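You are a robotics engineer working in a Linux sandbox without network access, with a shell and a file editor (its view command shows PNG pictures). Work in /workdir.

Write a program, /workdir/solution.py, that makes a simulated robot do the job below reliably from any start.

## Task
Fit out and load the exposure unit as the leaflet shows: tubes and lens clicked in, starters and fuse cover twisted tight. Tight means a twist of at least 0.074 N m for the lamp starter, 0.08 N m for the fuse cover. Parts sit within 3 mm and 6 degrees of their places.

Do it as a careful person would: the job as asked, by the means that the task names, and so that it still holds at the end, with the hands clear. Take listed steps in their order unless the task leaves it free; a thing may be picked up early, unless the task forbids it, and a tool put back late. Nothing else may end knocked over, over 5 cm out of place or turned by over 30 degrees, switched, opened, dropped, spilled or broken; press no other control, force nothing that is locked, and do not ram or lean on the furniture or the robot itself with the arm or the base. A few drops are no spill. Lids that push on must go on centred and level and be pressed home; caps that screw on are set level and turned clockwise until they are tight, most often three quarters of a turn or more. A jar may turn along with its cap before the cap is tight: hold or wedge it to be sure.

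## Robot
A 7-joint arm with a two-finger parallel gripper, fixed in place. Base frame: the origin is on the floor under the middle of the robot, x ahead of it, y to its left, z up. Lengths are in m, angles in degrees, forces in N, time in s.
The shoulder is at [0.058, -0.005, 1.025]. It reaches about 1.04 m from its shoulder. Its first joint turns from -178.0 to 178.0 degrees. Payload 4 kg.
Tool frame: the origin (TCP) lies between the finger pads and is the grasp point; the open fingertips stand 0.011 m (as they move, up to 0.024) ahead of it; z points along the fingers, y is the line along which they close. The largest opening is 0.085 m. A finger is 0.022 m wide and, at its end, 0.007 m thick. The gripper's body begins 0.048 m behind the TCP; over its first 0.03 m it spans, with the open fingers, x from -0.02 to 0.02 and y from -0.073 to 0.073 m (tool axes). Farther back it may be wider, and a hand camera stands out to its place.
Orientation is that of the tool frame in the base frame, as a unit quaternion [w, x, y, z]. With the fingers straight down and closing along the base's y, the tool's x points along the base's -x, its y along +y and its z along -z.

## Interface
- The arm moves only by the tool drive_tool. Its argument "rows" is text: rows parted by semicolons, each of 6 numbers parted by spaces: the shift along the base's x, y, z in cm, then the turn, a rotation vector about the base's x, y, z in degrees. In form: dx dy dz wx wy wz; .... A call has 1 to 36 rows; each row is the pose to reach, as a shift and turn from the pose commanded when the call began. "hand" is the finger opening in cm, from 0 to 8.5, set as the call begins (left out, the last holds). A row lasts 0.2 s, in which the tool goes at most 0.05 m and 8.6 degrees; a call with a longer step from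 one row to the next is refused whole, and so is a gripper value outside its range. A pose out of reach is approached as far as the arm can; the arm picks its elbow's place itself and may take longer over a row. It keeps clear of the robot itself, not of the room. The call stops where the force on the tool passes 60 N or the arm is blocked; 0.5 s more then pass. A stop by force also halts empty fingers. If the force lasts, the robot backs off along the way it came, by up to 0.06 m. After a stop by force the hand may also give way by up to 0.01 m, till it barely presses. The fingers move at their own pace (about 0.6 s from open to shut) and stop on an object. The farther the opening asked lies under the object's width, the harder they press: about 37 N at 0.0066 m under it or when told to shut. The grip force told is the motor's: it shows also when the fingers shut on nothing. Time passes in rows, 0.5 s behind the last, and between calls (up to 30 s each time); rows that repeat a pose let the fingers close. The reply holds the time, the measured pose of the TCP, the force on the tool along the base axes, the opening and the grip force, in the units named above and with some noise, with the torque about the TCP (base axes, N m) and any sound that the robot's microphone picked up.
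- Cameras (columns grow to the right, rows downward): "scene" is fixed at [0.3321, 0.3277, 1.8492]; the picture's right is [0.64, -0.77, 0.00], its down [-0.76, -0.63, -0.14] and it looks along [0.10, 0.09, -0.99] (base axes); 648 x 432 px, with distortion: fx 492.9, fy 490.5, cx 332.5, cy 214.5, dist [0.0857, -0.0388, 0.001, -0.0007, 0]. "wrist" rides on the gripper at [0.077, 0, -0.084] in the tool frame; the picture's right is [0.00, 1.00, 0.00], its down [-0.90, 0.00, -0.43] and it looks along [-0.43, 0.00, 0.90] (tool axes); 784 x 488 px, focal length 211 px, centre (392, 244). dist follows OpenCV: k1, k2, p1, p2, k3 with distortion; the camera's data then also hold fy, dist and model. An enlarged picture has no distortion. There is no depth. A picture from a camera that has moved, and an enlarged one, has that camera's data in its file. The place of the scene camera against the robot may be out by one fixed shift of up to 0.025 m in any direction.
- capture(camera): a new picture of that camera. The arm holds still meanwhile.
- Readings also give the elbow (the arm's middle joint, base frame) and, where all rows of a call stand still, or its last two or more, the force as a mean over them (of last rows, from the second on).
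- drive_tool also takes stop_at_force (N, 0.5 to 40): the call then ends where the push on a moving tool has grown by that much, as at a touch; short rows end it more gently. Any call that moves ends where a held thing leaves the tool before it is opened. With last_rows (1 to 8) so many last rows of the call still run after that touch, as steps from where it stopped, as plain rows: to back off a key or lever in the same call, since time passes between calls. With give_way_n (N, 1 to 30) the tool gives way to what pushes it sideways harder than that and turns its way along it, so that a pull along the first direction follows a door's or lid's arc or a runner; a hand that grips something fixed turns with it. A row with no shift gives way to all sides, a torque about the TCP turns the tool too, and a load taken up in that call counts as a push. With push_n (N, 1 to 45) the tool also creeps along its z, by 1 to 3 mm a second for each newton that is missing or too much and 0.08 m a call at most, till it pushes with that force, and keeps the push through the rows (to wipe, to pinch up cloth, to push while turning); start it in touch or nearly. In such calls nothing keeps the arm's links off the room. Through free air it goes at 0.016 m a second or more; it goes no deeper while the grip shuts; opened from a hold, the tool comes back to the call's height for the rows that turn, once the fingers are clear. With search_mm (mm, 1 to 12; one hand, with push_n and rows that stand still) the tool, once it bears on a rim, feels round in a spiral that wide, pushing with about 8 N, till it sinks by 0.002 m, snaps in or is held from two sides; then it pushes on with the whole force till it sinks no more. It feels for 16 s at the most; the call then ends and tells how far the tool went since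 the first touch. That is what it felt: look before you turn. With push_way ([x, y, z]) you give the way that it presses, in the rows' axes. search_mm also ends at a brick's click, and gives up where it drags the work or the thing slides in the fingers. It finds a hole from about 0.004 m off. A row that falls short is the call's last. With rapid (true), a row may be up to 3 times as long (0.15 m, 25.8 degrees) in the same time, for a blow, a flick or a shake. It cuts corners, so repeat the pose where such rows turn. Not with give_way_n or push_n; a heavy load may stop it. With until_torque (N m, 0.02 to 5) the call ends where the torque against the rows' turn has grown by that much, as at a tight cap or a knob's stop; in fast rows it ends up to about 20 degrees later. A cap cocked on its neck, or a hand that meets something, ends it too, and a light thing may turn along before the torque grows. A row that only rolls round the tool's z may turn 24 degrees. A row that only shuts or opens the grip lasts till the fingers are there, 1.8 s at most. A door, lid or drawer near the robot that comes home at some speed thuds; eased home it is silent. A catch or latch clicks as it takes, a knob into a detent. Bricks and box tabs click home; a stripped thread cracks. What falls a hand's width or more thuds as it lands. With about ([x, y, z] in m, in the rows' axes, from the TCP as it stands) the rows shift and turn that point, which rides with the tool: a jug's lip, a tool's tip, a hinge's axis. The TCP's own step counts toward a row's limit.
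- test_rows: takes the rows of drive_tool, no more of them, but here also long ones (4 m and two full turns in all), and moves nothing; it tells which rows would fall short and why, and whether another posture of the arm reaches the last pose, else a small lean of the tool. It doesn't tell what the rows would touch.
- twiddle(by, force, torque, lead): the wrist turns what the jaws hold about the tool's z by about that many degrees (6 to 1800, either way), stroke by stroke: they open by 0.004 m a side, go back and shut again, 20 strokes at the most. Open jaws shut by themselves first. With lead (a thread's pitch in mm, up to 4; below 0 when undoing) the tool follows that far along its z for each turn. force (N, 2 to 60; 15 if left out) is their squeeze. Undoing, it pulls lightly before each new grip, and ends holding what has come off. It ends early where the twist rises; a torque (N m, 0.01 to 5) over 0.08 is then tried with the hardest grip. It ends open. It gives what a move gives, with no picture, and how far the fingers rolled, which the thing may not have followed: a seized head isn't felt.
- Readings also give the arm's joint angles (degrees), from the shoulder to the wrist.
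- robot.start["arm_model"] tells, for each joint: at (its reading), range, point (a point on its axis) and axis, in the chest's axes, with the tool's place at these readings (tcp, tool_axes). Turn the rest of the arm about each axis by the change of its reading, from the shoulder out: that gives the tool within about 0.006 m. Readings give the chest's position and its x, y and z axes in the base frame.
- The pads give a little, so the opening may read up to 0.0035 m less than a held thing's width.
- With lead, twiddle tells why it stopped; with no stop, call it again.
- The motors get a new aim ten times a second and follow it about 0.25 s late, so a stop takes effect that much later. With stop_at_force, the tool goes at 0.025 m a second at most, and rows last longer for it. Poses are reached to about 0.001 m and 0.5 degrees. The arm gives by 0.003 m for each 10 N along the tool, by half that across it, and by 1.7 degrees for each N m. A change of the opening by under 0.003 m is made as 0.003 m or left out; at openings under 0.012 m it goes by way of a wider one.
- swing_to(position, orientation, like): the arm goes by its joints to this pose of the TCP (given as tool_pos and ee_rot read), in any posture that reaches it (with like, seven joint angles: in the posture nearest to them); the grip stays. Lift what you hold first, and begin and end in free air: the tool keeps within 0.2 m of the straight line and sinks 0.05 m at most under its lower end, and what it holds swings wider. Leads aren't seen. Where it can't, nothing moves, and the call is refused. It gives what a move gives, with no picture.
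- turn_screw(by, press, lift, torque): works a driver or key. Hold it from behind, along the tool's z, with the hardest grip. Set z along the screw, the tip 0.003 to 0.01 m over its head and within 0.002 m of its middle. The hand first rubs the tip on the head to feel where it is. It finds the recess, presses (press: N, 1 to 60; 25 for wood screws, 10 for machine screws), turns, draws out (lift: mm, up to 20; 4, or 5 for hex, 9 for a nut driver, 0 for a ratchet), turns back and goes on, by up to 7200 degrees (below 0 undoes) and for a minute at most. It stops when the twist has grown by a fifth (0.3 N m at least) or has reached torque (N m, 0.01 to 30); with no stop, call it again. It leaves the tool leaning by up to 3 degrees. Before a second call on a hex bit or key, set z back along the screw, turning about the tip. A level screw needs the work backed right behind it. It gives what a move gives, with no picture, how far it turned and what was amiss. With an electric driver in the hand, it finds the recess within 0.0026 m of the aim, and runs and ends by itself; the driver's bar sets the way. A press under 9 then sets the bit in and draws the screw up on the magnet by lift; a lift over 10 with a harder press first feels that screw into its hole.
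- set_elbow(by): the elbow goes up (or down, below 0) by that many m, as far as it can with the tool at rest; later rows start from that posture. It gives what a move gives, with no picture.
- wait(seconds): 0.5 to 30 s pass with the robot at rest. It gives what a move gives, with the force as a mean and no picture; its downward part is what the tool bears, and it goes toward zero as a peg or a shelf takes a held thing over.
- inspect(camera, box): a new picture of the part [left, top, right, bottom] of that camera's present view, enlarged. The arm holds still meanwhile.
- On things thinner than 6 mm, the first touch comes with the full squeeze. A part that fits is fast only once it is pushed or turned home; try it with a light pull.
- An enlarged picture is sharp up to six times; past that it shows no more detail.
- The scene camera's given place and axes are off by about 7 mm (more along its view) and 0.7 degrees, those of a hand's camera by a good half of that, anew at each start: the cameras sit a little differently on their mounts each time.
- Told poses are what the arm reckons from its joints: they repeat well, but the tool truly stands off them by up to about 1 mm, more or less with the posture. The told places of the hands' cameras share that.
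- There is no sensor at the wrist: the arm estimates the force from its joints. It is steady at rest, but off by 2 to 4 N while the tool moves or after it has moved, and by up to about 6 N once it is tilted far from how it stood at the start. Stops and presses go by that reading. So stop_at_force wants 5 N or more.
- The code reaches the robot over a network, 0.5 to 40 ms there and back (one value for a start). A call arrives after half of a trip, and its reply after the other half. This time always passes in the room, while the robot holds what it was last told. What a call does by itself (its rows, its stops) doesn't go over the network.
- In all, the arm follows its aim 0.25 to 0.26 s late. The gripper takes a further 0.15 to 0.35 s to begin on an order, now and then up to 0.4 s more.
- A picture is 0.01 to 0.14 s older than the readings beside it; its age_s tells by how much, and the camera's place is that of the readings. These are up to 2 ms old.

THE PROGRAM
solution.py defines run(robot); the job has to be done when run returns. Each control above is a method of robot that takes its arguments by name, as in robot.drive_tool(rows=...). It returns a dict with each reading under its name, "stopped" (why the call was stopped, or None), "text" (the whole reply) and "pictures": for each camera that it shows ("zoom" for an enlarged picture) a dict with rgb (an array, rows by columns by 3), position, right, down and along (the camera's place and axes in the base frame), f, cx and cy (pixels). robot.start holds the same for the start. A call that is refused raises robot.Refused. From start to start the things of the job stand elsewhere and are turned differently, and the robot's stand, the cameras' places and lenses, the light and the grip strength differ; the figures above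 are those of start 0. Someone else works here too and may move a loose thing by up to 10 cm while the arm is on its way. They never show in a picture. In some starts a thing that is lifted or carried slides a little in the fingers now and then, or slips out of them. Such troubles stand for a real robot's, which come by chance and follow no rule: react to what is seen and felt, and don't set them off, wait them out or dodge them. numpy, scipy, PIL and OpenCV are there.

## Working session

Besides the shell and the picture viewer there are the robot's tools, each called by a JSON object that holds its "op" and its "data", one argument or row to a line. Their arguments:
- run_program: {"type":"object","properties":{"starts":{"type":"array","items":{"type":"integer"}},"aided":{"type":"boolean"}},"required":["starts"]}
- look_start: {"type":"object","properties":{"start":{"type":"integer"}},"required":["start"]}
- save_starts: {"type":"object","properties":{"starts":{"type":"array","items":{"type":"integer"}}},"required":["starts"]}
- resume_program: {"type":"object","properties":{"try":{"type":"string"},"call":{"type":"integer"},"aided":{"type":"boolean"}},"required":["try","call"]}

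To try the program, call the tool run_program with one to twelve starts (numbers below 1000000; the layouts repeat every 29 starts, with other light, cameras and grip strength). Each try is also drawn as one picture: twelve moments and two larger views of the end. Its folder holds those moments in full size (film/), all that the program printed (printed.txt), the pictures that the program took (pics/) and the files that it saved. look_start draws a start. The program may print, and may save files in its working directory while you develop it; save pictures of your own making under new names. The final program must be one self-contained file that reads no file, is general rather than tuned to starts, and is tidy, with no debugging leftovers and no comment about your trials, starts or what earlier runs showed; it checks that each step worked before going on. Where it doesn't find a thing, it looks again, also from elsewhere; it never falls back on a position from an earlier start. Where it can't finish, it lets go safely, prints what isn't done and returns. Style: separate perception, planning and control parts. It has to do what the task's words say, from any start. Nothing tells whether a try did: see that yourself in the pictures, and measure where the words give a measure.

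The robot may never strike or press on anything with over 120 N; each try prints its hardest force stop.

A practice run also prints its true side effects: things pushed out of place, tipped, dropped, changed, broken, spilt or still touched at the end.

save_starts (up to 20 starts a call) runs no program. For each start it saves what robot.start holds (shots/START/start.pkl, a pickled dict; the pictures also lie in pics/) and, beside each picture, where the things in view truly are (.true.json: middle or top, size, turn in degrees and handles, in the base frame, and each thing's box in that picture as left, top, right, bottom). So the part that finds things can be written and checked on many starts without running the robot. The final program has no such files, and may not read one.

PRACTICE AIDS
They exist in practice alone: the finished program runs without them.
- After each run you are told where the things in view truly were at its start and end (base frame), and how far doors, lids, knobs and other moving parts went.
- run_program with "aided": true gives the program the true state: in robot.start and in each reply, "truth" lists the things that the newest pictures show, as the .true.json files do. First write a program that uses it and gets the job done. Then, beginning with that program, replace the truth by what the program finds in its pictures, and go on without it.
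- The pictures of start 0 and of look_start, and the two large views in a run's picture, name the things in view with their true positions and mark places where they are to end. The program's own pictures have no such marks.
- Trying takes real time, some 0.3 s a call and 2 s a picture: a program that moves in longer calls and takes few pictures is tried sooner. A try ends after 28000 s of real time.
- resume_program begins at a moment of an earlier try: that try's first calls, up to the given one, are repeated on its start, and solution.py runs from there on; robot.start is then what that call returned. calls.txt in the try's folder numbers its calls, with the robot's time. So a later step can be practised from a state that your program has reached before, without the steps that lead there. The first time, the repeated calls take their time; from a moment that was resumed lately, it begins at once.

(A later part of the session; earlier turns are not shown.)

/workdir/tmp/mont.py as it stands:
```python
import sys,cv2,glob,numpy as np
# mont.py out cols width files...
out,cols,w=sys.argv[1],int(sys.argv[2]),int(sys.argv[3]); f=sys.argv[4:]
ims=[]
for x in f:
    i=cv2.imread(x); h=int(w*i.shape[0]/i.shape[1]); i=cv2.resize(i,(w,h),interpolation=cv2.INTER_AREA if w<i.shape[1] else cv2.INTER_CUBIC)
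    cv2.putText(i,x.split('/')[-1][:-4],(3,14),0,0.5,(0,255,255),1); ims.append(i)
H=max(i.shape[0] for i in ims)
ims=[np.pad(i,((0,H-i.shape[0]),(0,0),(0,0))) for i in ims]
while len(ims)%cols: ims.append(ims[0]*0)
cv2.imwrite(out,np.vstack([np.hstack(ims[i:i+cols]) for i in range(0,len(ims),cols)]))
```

```bash
cd /workdir && ls && ls dev runs | head -80 && cat dev/lib1.py
```

```text
dev
pics
runs
shots
solution.py
start0
tmp
dev:
ba.py
fitdim.py
lib0.py
lib1.py
meas.py
p1.py
p2.py
p3.py
p4.py
p5.py
p6.py

runs:
002_start1
004_start11
005_start11
006_start8
007_start8
008_start12
009_start10
010_start0
010_start1
011_start11
011_start14
011_start17
011_start19
011_start2
011_start21
011_start3
011_start4
011_start5
011_start6
011_start7
011_start8
import numpy as np, cv2, json, time
from scipy.spatial.transform import Rotation as Rot
def rz(a): return Rot.from_euler('z',a,degrees=True).as_matrix()
def rv(v): return Rot.from_rotvec(np.radians(v)).as_matrix()
def ry(a): return rv([0,a,0])
DOWN=np.diag([-1.,1.,-1.]); Z=np.array([0,0,1.])
def quat2R(q): return Rot.from_quat([q[1],q[2],q[3],q[0]]).as_matrix()
def tool(head,tilt=0): return rz(head)@rv([0,-tilt,0])@DOWN
def tip(w): return .011+np.sqrt(.0575**2-(.037-(.085-w)/2)**2)-.044
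S=np.array([0.06,0,1.025]); L1,L2,L3=0.4208,0.3143,0.3095
def ik(p,R):
    d=p-R[:,2]*L3-S; D=np.linalg.norm(d); n=d/D
    if D>L1+L2-0.002: return None
    a=(L1*L1-L2*L2+D*D)/(2*D); h=np.sqrt(L1*L1-a*a); up=Z-n*n[2]; up/=np.linalg.norm(up); sd=np.cross(up,n); best=None
    for ps in np.radians(np.arange(-80,81,10)):
        e=a*n+h*(up*np.cos(ps)+sd*np.sin(ps)); q1=np.degrees(np.arctan2(e[1],e[0])); q2=np.degrees(np.arccos(e[2]/L1))
        A=rz(q1)@ry(q2); f=A.T@(d-e)/L2; q3=-np.degrees(np.arctan2(f[1],f[0])); q4=np.degrees(np.arccos(f[2]))
        A=A@rz(-q3)@ry(q4); g=A.T@R[:,2]; q5=-np.degrees(np.arctan2(g[1],g[0])); q6=np.degrees(np.arccos(g[2]))
        A=A@rz(-q5)@ry(q6); x=A.T@R[:,0]; q7=(-np.degrees(np.arctan2(x[1],x[0]))+360)%360-180
        q=np.array([q1,q2,q3,q4,q5,q6,q7]); c=ps*ps+(np.maximum(abs(q)-np.array([175,126,175,145,175,117,175])+20,0)**2).sum()/200
        if best is None or c<best[0]: best=(c,q)
    return best[1]
class Arm:
    def __init__(s,robot):
        s.r=robot; s.take(robot.start); s.truth=robot.start.get('truth')
    def take(s,r):
        s.last=r
        if 'tool_pos' in r:
            s.p=np.array(r['tool_pos']); s.R=quat2R(r['ee_rot']); s.F=np.array(r['wrist_force']); s.T=np.array(r['wrist_torque']); s.w=r['gripper_width']; s.q=np.array(r['joint angles'])
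        extra=[l for l in r['text'].split('\n') if l.split(':')[0] not in ('t','tool_pos','ee_rot','wrist_force','wrist_torque','gripper_width','gripper_force','joint angles','elbow','chest position','chest axes','joints allow a turn about the tool\'s z of','mean force','stops so far')]
        if extra: print('   >>',extra)
        return r
    def drive(s,rows,**k):
        return s.take(s.r.drive_tool(rows='; '.join(' '.join('%.3f'%x for x in q) for q in rows),**k))
    def rel(s,d,w=(0,0,0),step=0.04,astep=8.,hold=0,**k):
        d=np.array(d,float); w=np.array(w,float)
        n=int(min(36-hold,max(1,np.ceil(np.linalg.norm(d)/step),np.ceil(np.linalg.norm(w)/astep))))
        rows=[np.r_[d*100,w]*(i+1)/n for i in range(n)]
        return s.drive(rows+[rows[-1]]*hold,**k)
    def go(s,p,R=None,**k):
        R=s.R if R is None else R
        return s.rel(np.array(p)-s.p,np.degrees(Rot.from_matrix(R@s.R.T).as_rotvec()),**k)
    def fine(s,p,R):
        for i in range(3):
            s.go(p,R); e=np.linalg.norm(s.p-p); a=np.degrees(Rot.from_matrix(R@s.R.T).magnitude())
            if e<3e-4 and a<0.2: break
        print('   fine',i,round(e*1e3,2),round(a,2))
    def swing(s,p,R):
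        q=ik(np.array(p),R); x=Rot.from_matrix(R).as_quat(); t=s.last.get('t')
        s.take(s.r.swing_to(position=[float(a) for a in p],orientation=[float(x[3]),float(x[0]),float(x[1]),float(x[2])],like=[float(a) for a in q]))
        pass
    def grip(s,cm,**k): return s.drive([np.zeros(6)],hand=cm,**k)
    def state(s,tag=''):
        print(tag,'t',s.last.get('t'),'p',s.p.round(4),'F',s.F,'T',s.T,'w',s.w,'g',s.last.get('gripper_force'))
    def proj(s,P):
        C=s.p+s.R@[0.077,0,-0.084]; d=s.R.T@(np.array(P)-C)
        z=d@[-0.431,0,0.9023]
        return 392+211.2*d[1]/z,244+211.2*(d@[-0.9023,0,-0.431])/z
    def zoom(s,P,k=6):
        u,v=s.proj(P); w,h=784/k,488/k
        l=min(max(u-w/2,0),784-w); t=min(max(v-h/2,0),488-h)
        r=s.r.inspect(camera='wrist',box=[l,t,l+w,t+h]); s.truth=r.get('truth'); return r
    def near(s,name,P,k=3):
        s.zoom(P,k); l=things(s.truth,name); t=min(l,key=lambda t:np.linalg.norm(np.array(t['centre'])-P)) if l else None
        print('   truth',t and (t['centre'],t['yaw'],t['tilt'])); return t
robot_keys=['stopped', 'text', 't', 'tool_pos', 'ee_rot', 'wrist_force', 'wrist_torque', 'gripper_width', 'gripper_force', 'joint angles', 'elbow', 'chest position', 'chest axes', 'truth', 'pictures',"joints allow a turn about the tool's z of"]
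def things(tr,name): return [t for t in tr if t['name']==name]
```

View /workdir/start0/pics/000_scene.png

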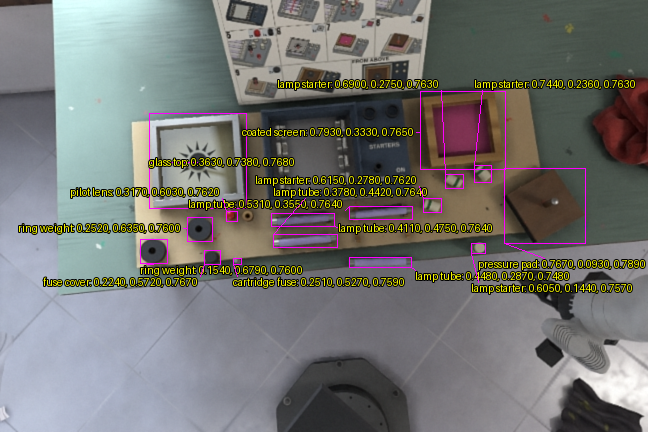

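View /workdir/start0/pics/000_wrist.png

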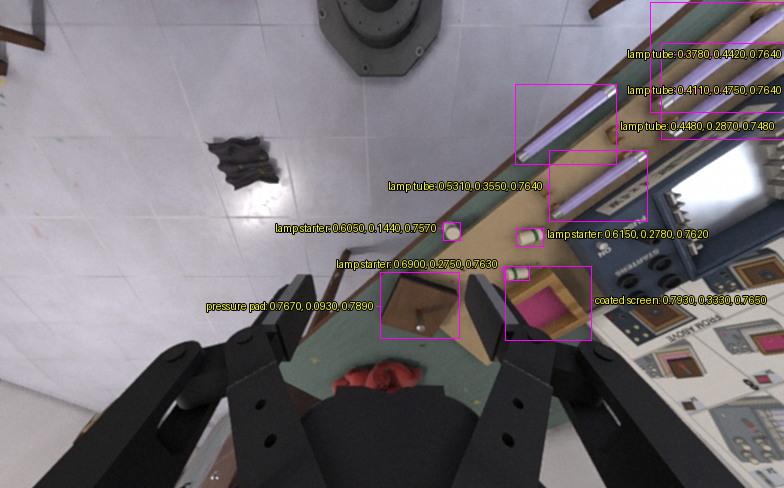

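```bash
cd /workdir && cat dev/p6.py && cat tmp/lay.py && cat dev/ba.py && cat dev/fitdim.py && ls tmp && ls runs/011_start8 runs/011_start8/pics
```

```text
def aim(head,tilt,roll=0):
    return rz(head)@rv([0,-tilt,0])@np.diag([1.,-1,-1])@rz(roll)
def run(robot):
    A=Arm(robot); tr=A.truth; log=[]; n=[0]
    class Cnt:
        def __getattr__(s,k):
            def f(**a): n[0]+=1; return getattr(robot,k)(**a)
            return f
    A.r=Cnt()
    def rec(tag,r,P=None): log.append(dict(tag=tag,n=n[0],p=A.p.tolist(),R=A.R.tolist(),w=A.w,q=A.q.tolist(),truth=r.get('truth'),P=None if P is None else list(P)))
    t=things(tr,'glass top')[0]; B=rz(t['yaw']); y0=t['yaw']; O=np.r_[(np.array(t['centre'])+B@[0.2543,-0.0124,0])[:2],0]
    W=lambda u,v,z: O+B@[u,v,z]
    def view(tag,P,head,tilt,roll,dist,k):
        while True:
            R=aim(head,tilt,roll); p=P-R[:,2]*dist-R@[0.077,0,-0.084]
            if ik(p,R) is not None and np.linalg.norm(p-R[:,2]*L3-S)<0.72: break
            tilt+=4
            if tilt>70: return
        try: A.swing(p,R)
        except robot.Refused as e: print('refused',tag,e); return
        rec(tag,A.zoom(P,k),P)
    hd=lambda P: np.degrees(np.arctan2(P[1],P[0]-0.06))
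    h=hd(A.p); A.swing(S+rz(h)@[0.38,0,0.08],aim(h,25)); rec('look',A.r.capture(camera='wrist'))
    P=W(0.055,0,0.8); h=hd(P)
    for dh,tl,ro in [(0,12,-110),(0,12,0),(0,12,110),(60,32,60),(0,40,0),(-60,32,-60)]:
        view('unit',P,h+dh,tl,ro,0.27,2.2)
    for u in (-0.33,-0.08,0.17,0.45):
        view('survey',W(u,-0.075,0.752),y0+90,20,0,0.38,2)
    for name in ('coated screen','pressure pad','lamp starter','lamp tube','cartridge fuse','pilot lens','fuse cover','ring weight','glass top'):
        for t in things(tr,name):
            c=np.array(t['centre']); s=max(t['size'])
            if name=='lamp tube' and t['centre'][2]==0.764 and t is not things(tr,name)[0]: continue
            view(name,c,hd(c),25,0,0.23+0.3*s,6 if s<0.04 else 5 if s<0.06 else 3 if s<0.14 else 2.4)
            if name=='pressure pad': pass
    A.swing(W(-0.2,-0.15,0.90),aim(y0+90,10)); rec('fingers',A.zoom(A.p+A.R[:,2]*0.003,3)); A.grip(2.2); rec('fingers',A.zoom(A.p+A.R[:,2]*0.01,6))
    json.dump(dict(start=tr,log=log),open('log.json','w'))
import json,numpy as np,cv2
def R2(a): a=np.radians(a); return np.array([[np.cos(a),-np.sin(a)],[np.sin(a),np.cos(a)]])
ims=[]
S=520
for s in range(30):
    th=json.load(open(f'shots/{s}/pics/000_scene.true.json'))['things']
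    g=[t for t in th if t['name']=='glass top'][0]; B=R2(g['yaw']); o=np.array(g['centre'][:2])
    im=np.full((280,580,3),255,np.uint8)
    px=lambda q:(int((q[0]+0.25)*S),int((0.14-q[1])*S))
    def poly(c,a,sx,sy,col,th=1):
        cv2.polylines(im,[np.array([px(c+R2(a)@[x*sx/2,y*sy/2]) for x,y in[(-1,-1),(1,-1),(1,1),(-1,1)]])],True,col,th,cv2.LINE_AA)
    poly(np.array([0.295,0]),0,0.32,0.204,(150,50,0)); poly(np.array([0.305,-0.065]),0,0.87,0.33,(180,180,180))
    sh=B.T@(np.array([0.06,0])-o); cv2.circle(im,px(sh),int(0.73*S),(0,150,255),1)
    for t in th:
        c=B.T@(np.array(t['centre'][:2])-o); a=t['yaw']-g['yaw']; z=t['size']; n=t['name']
        col={'lamp starter':(0,150,0),'fuse cover':(0,0,0),'pilot lens':(0,0,255),'cartridge fuse':(255,0,0),'lamp tube':(255,0,180),'ring weight':(90,90,90)}.get(n,(0,90,160))
        if n in('lamp starter','fuse cover','pilot lens','cartridge fuse','ring weight'):
            if t['tilt']<40: cv2.circle(im,px(c),int(z[0]/2*S),col,1,cv2.LINE_AA)
            else: poly(c,a,z[2],z[0],col,2)
            if 5<t['tilt']<80: cv2.putText(im,str(t['tilt']),px(c+[0.015,0]),0,0.35,(0,0,255))
        else:
            poly(c,a,z[0],z[1],col)
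            if n=='pressure pad' and t['tilt']: cv2.putText(im,str(t['tilt']),px(c),0,0.35,(0,0,255))
    cv2.putText(im,f'{s} sh {sh.round(2)}',(3,270),0,0.45,(0,0,0)); im[-1]=0; im[:,-1]=0
    ims.append(im)
cv2.imwrite('tmp/a.png',np.vstack([np.hstack(ims[i*3:i*3+3]) for i in range(5)]))
cv2.imwrite('tmp/b.png',np.vstack([np.hstack(ims[i*3:i*3+3]) for i in range(5,10)]))
import json,glob,cv2,numpy as np,pickle,sys
from scipy.spatial.transform import Rotation as Rot
from scipy.optimize import least_squares
class V:
    def __init__(s,f):
        j=json.load(open(f[:-4]+'.json')); s.im=cv2.imread(f); s.name=f.split('/')[-1][:3]
        s.C0=np.array(j['position']); M=np.array([j['right'],j['down'],j['along']]); u,_,vt=np.linalg.svd(M); s.M0=u@vt
        s.f0=j['f']; s.c=np.array([j['cx'],j['cy']]); s.set(np.zeros(7))
    def set(s,m,e=np.zeros(6)):
        s.C=s.C0+s.M0.T@m[:3]+e[:3]; s.M=Rot.from_rotvec(m[3:6]+e[3:]).as_matrix()@s.M0; s.f=s.f0*(1+m[6])
    def proj(s,P):
        d=(P-s.C)@s.M.T; return d[...,:2]/d[...,2:]*s.f+s.c
    def ray(s,uv):
        uv=np.array(uv,float); d=np.concatenate([(uv-s.c)/s.f,np.ones(uv.shape[:-1]+(1,))],-1)@s.M; return d/np.linalg.norm(d,axis=-1,keepdims=True)
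    def rect(s,o,a,b,n,m):
        g=o+np.arange(n)[None,:,None]*a+np.arange(m)[:,None,None]*b
        uv=s.proj(g).astype(np.float32); return cv2.remap(s.im,uv[...,0],uv[...,1],cv2.INTER_CUBIC),uv
def tri(C,D):
    A=np.eye(3)[None]-D[:,:,None]*D[:,None,:]; return np.linalg.solve(A.sum(0),np.einsum('nij,nj->i',A,C))
if __name__=='__main__':
    vs=[V(f) for f in sorted(glob.glob('runs/006_start8/pics/*zoom.png'))[:32]]
    B=Rot.from_euler('z',-45,degrees=True).as_matrix(); O=np.array([0.464,0.337,0.80])
    sift=cv2.SIFT_create(contrastThreshold=0.015,enable_precise_upscale=True); F=[]
    for v in vs:
        r,uv=v.rect(O+B@[-0.42,0.2,0],B[:,0]*5e-4,-B[:,1]*5e-4,1600,1000)
        m=((uv[...,0]>6)&(uv[...,0]<778)&(uv[...,1]>6)&(uv[...,1]<480)).astype(np.uint8)
        k,d=sift.detectAndCompute(cv2.cvtColor(r,cv2.COLOR_BGR2GRAY),m)
        p=np.array([x.pt for x in k]); P=O+B@[-0.42,0.2,0]+p[:,:1]*B[:,0]*5e-4-p[:,1:]*B[:,1]*5e-4
        ok=np.array([x.size<7 for x in k]); F.append((v.proj(P)[ok],d[ok],P[ok]))
    bf=cv2.BFMatcher(); pairs=[]
    for i in range(len(vs)):
        for j in range(i):
            for a,b in bf.knnMatch(F[i][1],F[j][1],k=2):
                if a.distance<0.6*b.distance and np.linalg.norm(F[i][2][a.queryIdx]-F[j][2][a.trainIdx])<0.06: pairs.append((i,j,*F[i][0][a.queryIdx],*F[j][0][a.trainIdx]))
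    pairs=np.array(pairs); I=pairs[:,0].astype(int);J=pairs[:,1].astype(int); print(len(pairs))
    def res(x,full=False):
        for k,v in enumerate(vs): v.set(x[:7],x[7+6*k:13+6*k] if len(x)>7 else np.zeros(6))
        C=np.array([v.C for v in vs]);M=np.array([v.M for v in vs]);f=np.array([v.f for v in vs]);c=np.array([v.c for v in vs])
        def ray(I,uv):
            d=np.einsum('ni,nij->nj',np.c_[(uv-c[I])/f[I,None],np.ones(len(I))],M[I]); return d/np.linalg.norm(d,axis=1,keepdims=True)
        n=np.cross(ray(I,pairs[:,2:4]),ray(J,pairs[:,4:6])); s=np.linalg.norm(n,axis=1)
        r=np.einsum('ni,ni->n',n,C[I]-C[J])/np.maximum(s,0.1)*1e3
        return np.r_[r,(x[7:].reshape(-1,6)*[1e3,1e3,1e3,1e3,1e3,1e3]).ravel()*0.4]
    x=np.zeros(7)
    for fs in (3,1,0.3):
        x=least_squares(res,x,loss='cauchy',f_scale=fs,x_scale=1e-3).x; print((x*1e3).round(2),np.median(abs(res(x))))
    x=least_squares(res,np.r_[x,np.zeros(6*len(vs))],loss='cauchy',f_scale=0.2,x_scale=1e-3,max_nfev=30).x; print((x[:7]*1e3).round(2),np.median(abs(res(x)[:len(I)]))); print((x[7:].reshape(-1,6)*1e3).std(0))
    res(x); pickle.dump(x,open('tmp/ba8.pkl','wb'))
import sys; sys.path.insert(0,'dev')
from meas import *
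def circ(u,v,z,r,n=48):
    a=np.arange(n)*2*np.pi/n; return np.c_[u+r*np.cos(a),v+r*np.sin(a),np.full(n,z)],np.c_[-np.sin(a),np.cos(a),0*a]
def seg(a,b,n=30):
    a,b=np.array(a,float),np.array(b,float); t=np.linspace(0,1,n)[:,None]; return a+(b-a)*t,np.tile((b-a)/np.linalg.norm(b-a),(n,1))
def fit(model,p,views=None,ranges=(8,5,3,3),show=None,W=W):
    keys=list(p); x=np.array([p[k] for k in keys],float); x0=x.copy()
    def ev(x):
        L=model(dict(zip(keys,x))); return W(np.vstack([l[0] for l in L])*1e-3),np.vstack([l[1] for l in L])@B.T
    for rg in ranges:
        P,T=ev(x); obs=[]
        for v in views or vs:
            if not hasattr(v,'L'): v.L=cv2.GaussianBlur(np.log(v.im.astype(np.float32)+15),(0,0),0.7)
            q=v.proj(P); t=v.proj(P+T*1e-4)-q; t/=np.linalg.norm(t,axis=1,keepdims=True); n=np.c_[-t[:,1],t[:,0]]
            ok=(q>12).all(1)&(q<[772,476]).all(1)&((P-v.C)@v.M[2]>0)
            if ok.sum()<5: continue
            s=np.arange(-rg-1,rg+1.1,0.5); g=0
            for k in (-2,-1,0,1,2):
                uv=(q[:,None]+n[:,None]*s[None,:,None]+t[:,None]*k).astype(np.float32); g=g+cv2.remap(v.L,uv[...,0],uv[...,1],cv2.INTER_LINEAR)/5
            g=np.linalg.norm(g[:,2:]-g[:,:-2],axis=2); s=s[1:-1]; i=np.clip((g*np.exp(-0.5*(s/rg)**2)).argmax(1),1,len(s)-2); j=np.arange(len(i))
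            a,b,c=g[j,i-1],g[j,i],g[j,i+1]; ok&=(b>=a)&(b>=c)&(b>0.04)
            d=s[i]+0.25*(a-c)/np.minimum(a-2*b+c,-1e-6)
            obs.append((v,ok,n[ok],(q+n*d[:,None])[ok]))
        def res(x):
            P,_=ev(x); return np.concatenate([((v.proj(P[ok])-q)*n).sum(1) for v,ok,n,q in obs]+[(x-x0)*0.3])
        x=least_squares(res,x,loss='cauchy',f_scale=max(0.5,rg/6)).x
    print({k:round(float(a),2) for k,a in zip(keys,x)},'med %.2f'%np.median(abs(res(x))))
    return dict(zip(keys,x))
def overlay(L,names,out,k=1.0,W=W):
    P=W(np.vstack([l[0] for l in L])*1e-3); ims=[]
    for n in names:
        v=N[n]; im=cv2.resize((255*(v.im/255.)**0.6).astype(np.uint8),None,fx=k,fy=k,interpolation=cv2.INTER_CUBIC)
        for q in (v.proj(P)+0.5)*k-0.5:
            if abs(q).max()<3000: cv2.circle(im,(int(q[0]*16),int(q[1]*16)),8,(0,255,255),-1,cv2.LINE_AA,4)
        ims.append(im)
    cv2.imwrite(out,np.vstack([np.hstack(ims[i:i+2]) for i in range(0,len(ims),2)]))
a.png
b.png
ba8.pkl
h.py
lay.py
mont.py
sheet.png
sheet.py
tab.py
runs/011_start8:
calls.txt
film
film.png
log.json
pics
printed.txt
solution.py

runs/011_start8/pics:
000_scene.json
000_scene.png
000_wrist.json
000_wrist.png
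003_wrist.json
003_wrist.png
006_zoom.json
006_zoom.png
009_zoom.json
009_zoom.png
012_zoom.json
012_zoom.png
015_zoom.json
015_zoom.png
019_zoom.json
019_zoom.png
023_zoom.json
023_zoom.png
026_zoom.json
026_zoom.png
029_zoom.json
029_zoom.png
031_zoom.json
031_zoom.png
034_zoom.json
034_zoom.png
036_zoom.json
036_zoom.png
038_zoom.json
038_zoom.png
040_zoom.json
040_zoom.png
047_zoom.json
047_zoom.png
050_zoom.json
050_zoom.png
052_zoom.json
052_zoom.png
055_zoom.json
055_zoom.png
057_zoom.json
057_zoom.png
```

```bash
cd /workdir && python tmp/mont.py tmp/m.png 3 620 $(ls runs/011_start8/pics/0*_wrist.png | tail -1) $(ls runs/011_start8/pics/*zoom.png | head -11) && python tmp/mont.py tmp/m2.png 3 620 $(ls runs/011_start8/pics/*zoom.png | tail -8) $(ls runs/011_start19/pics/*zoom.png | tail -9 | head -4)
```

```text
(no output)
```

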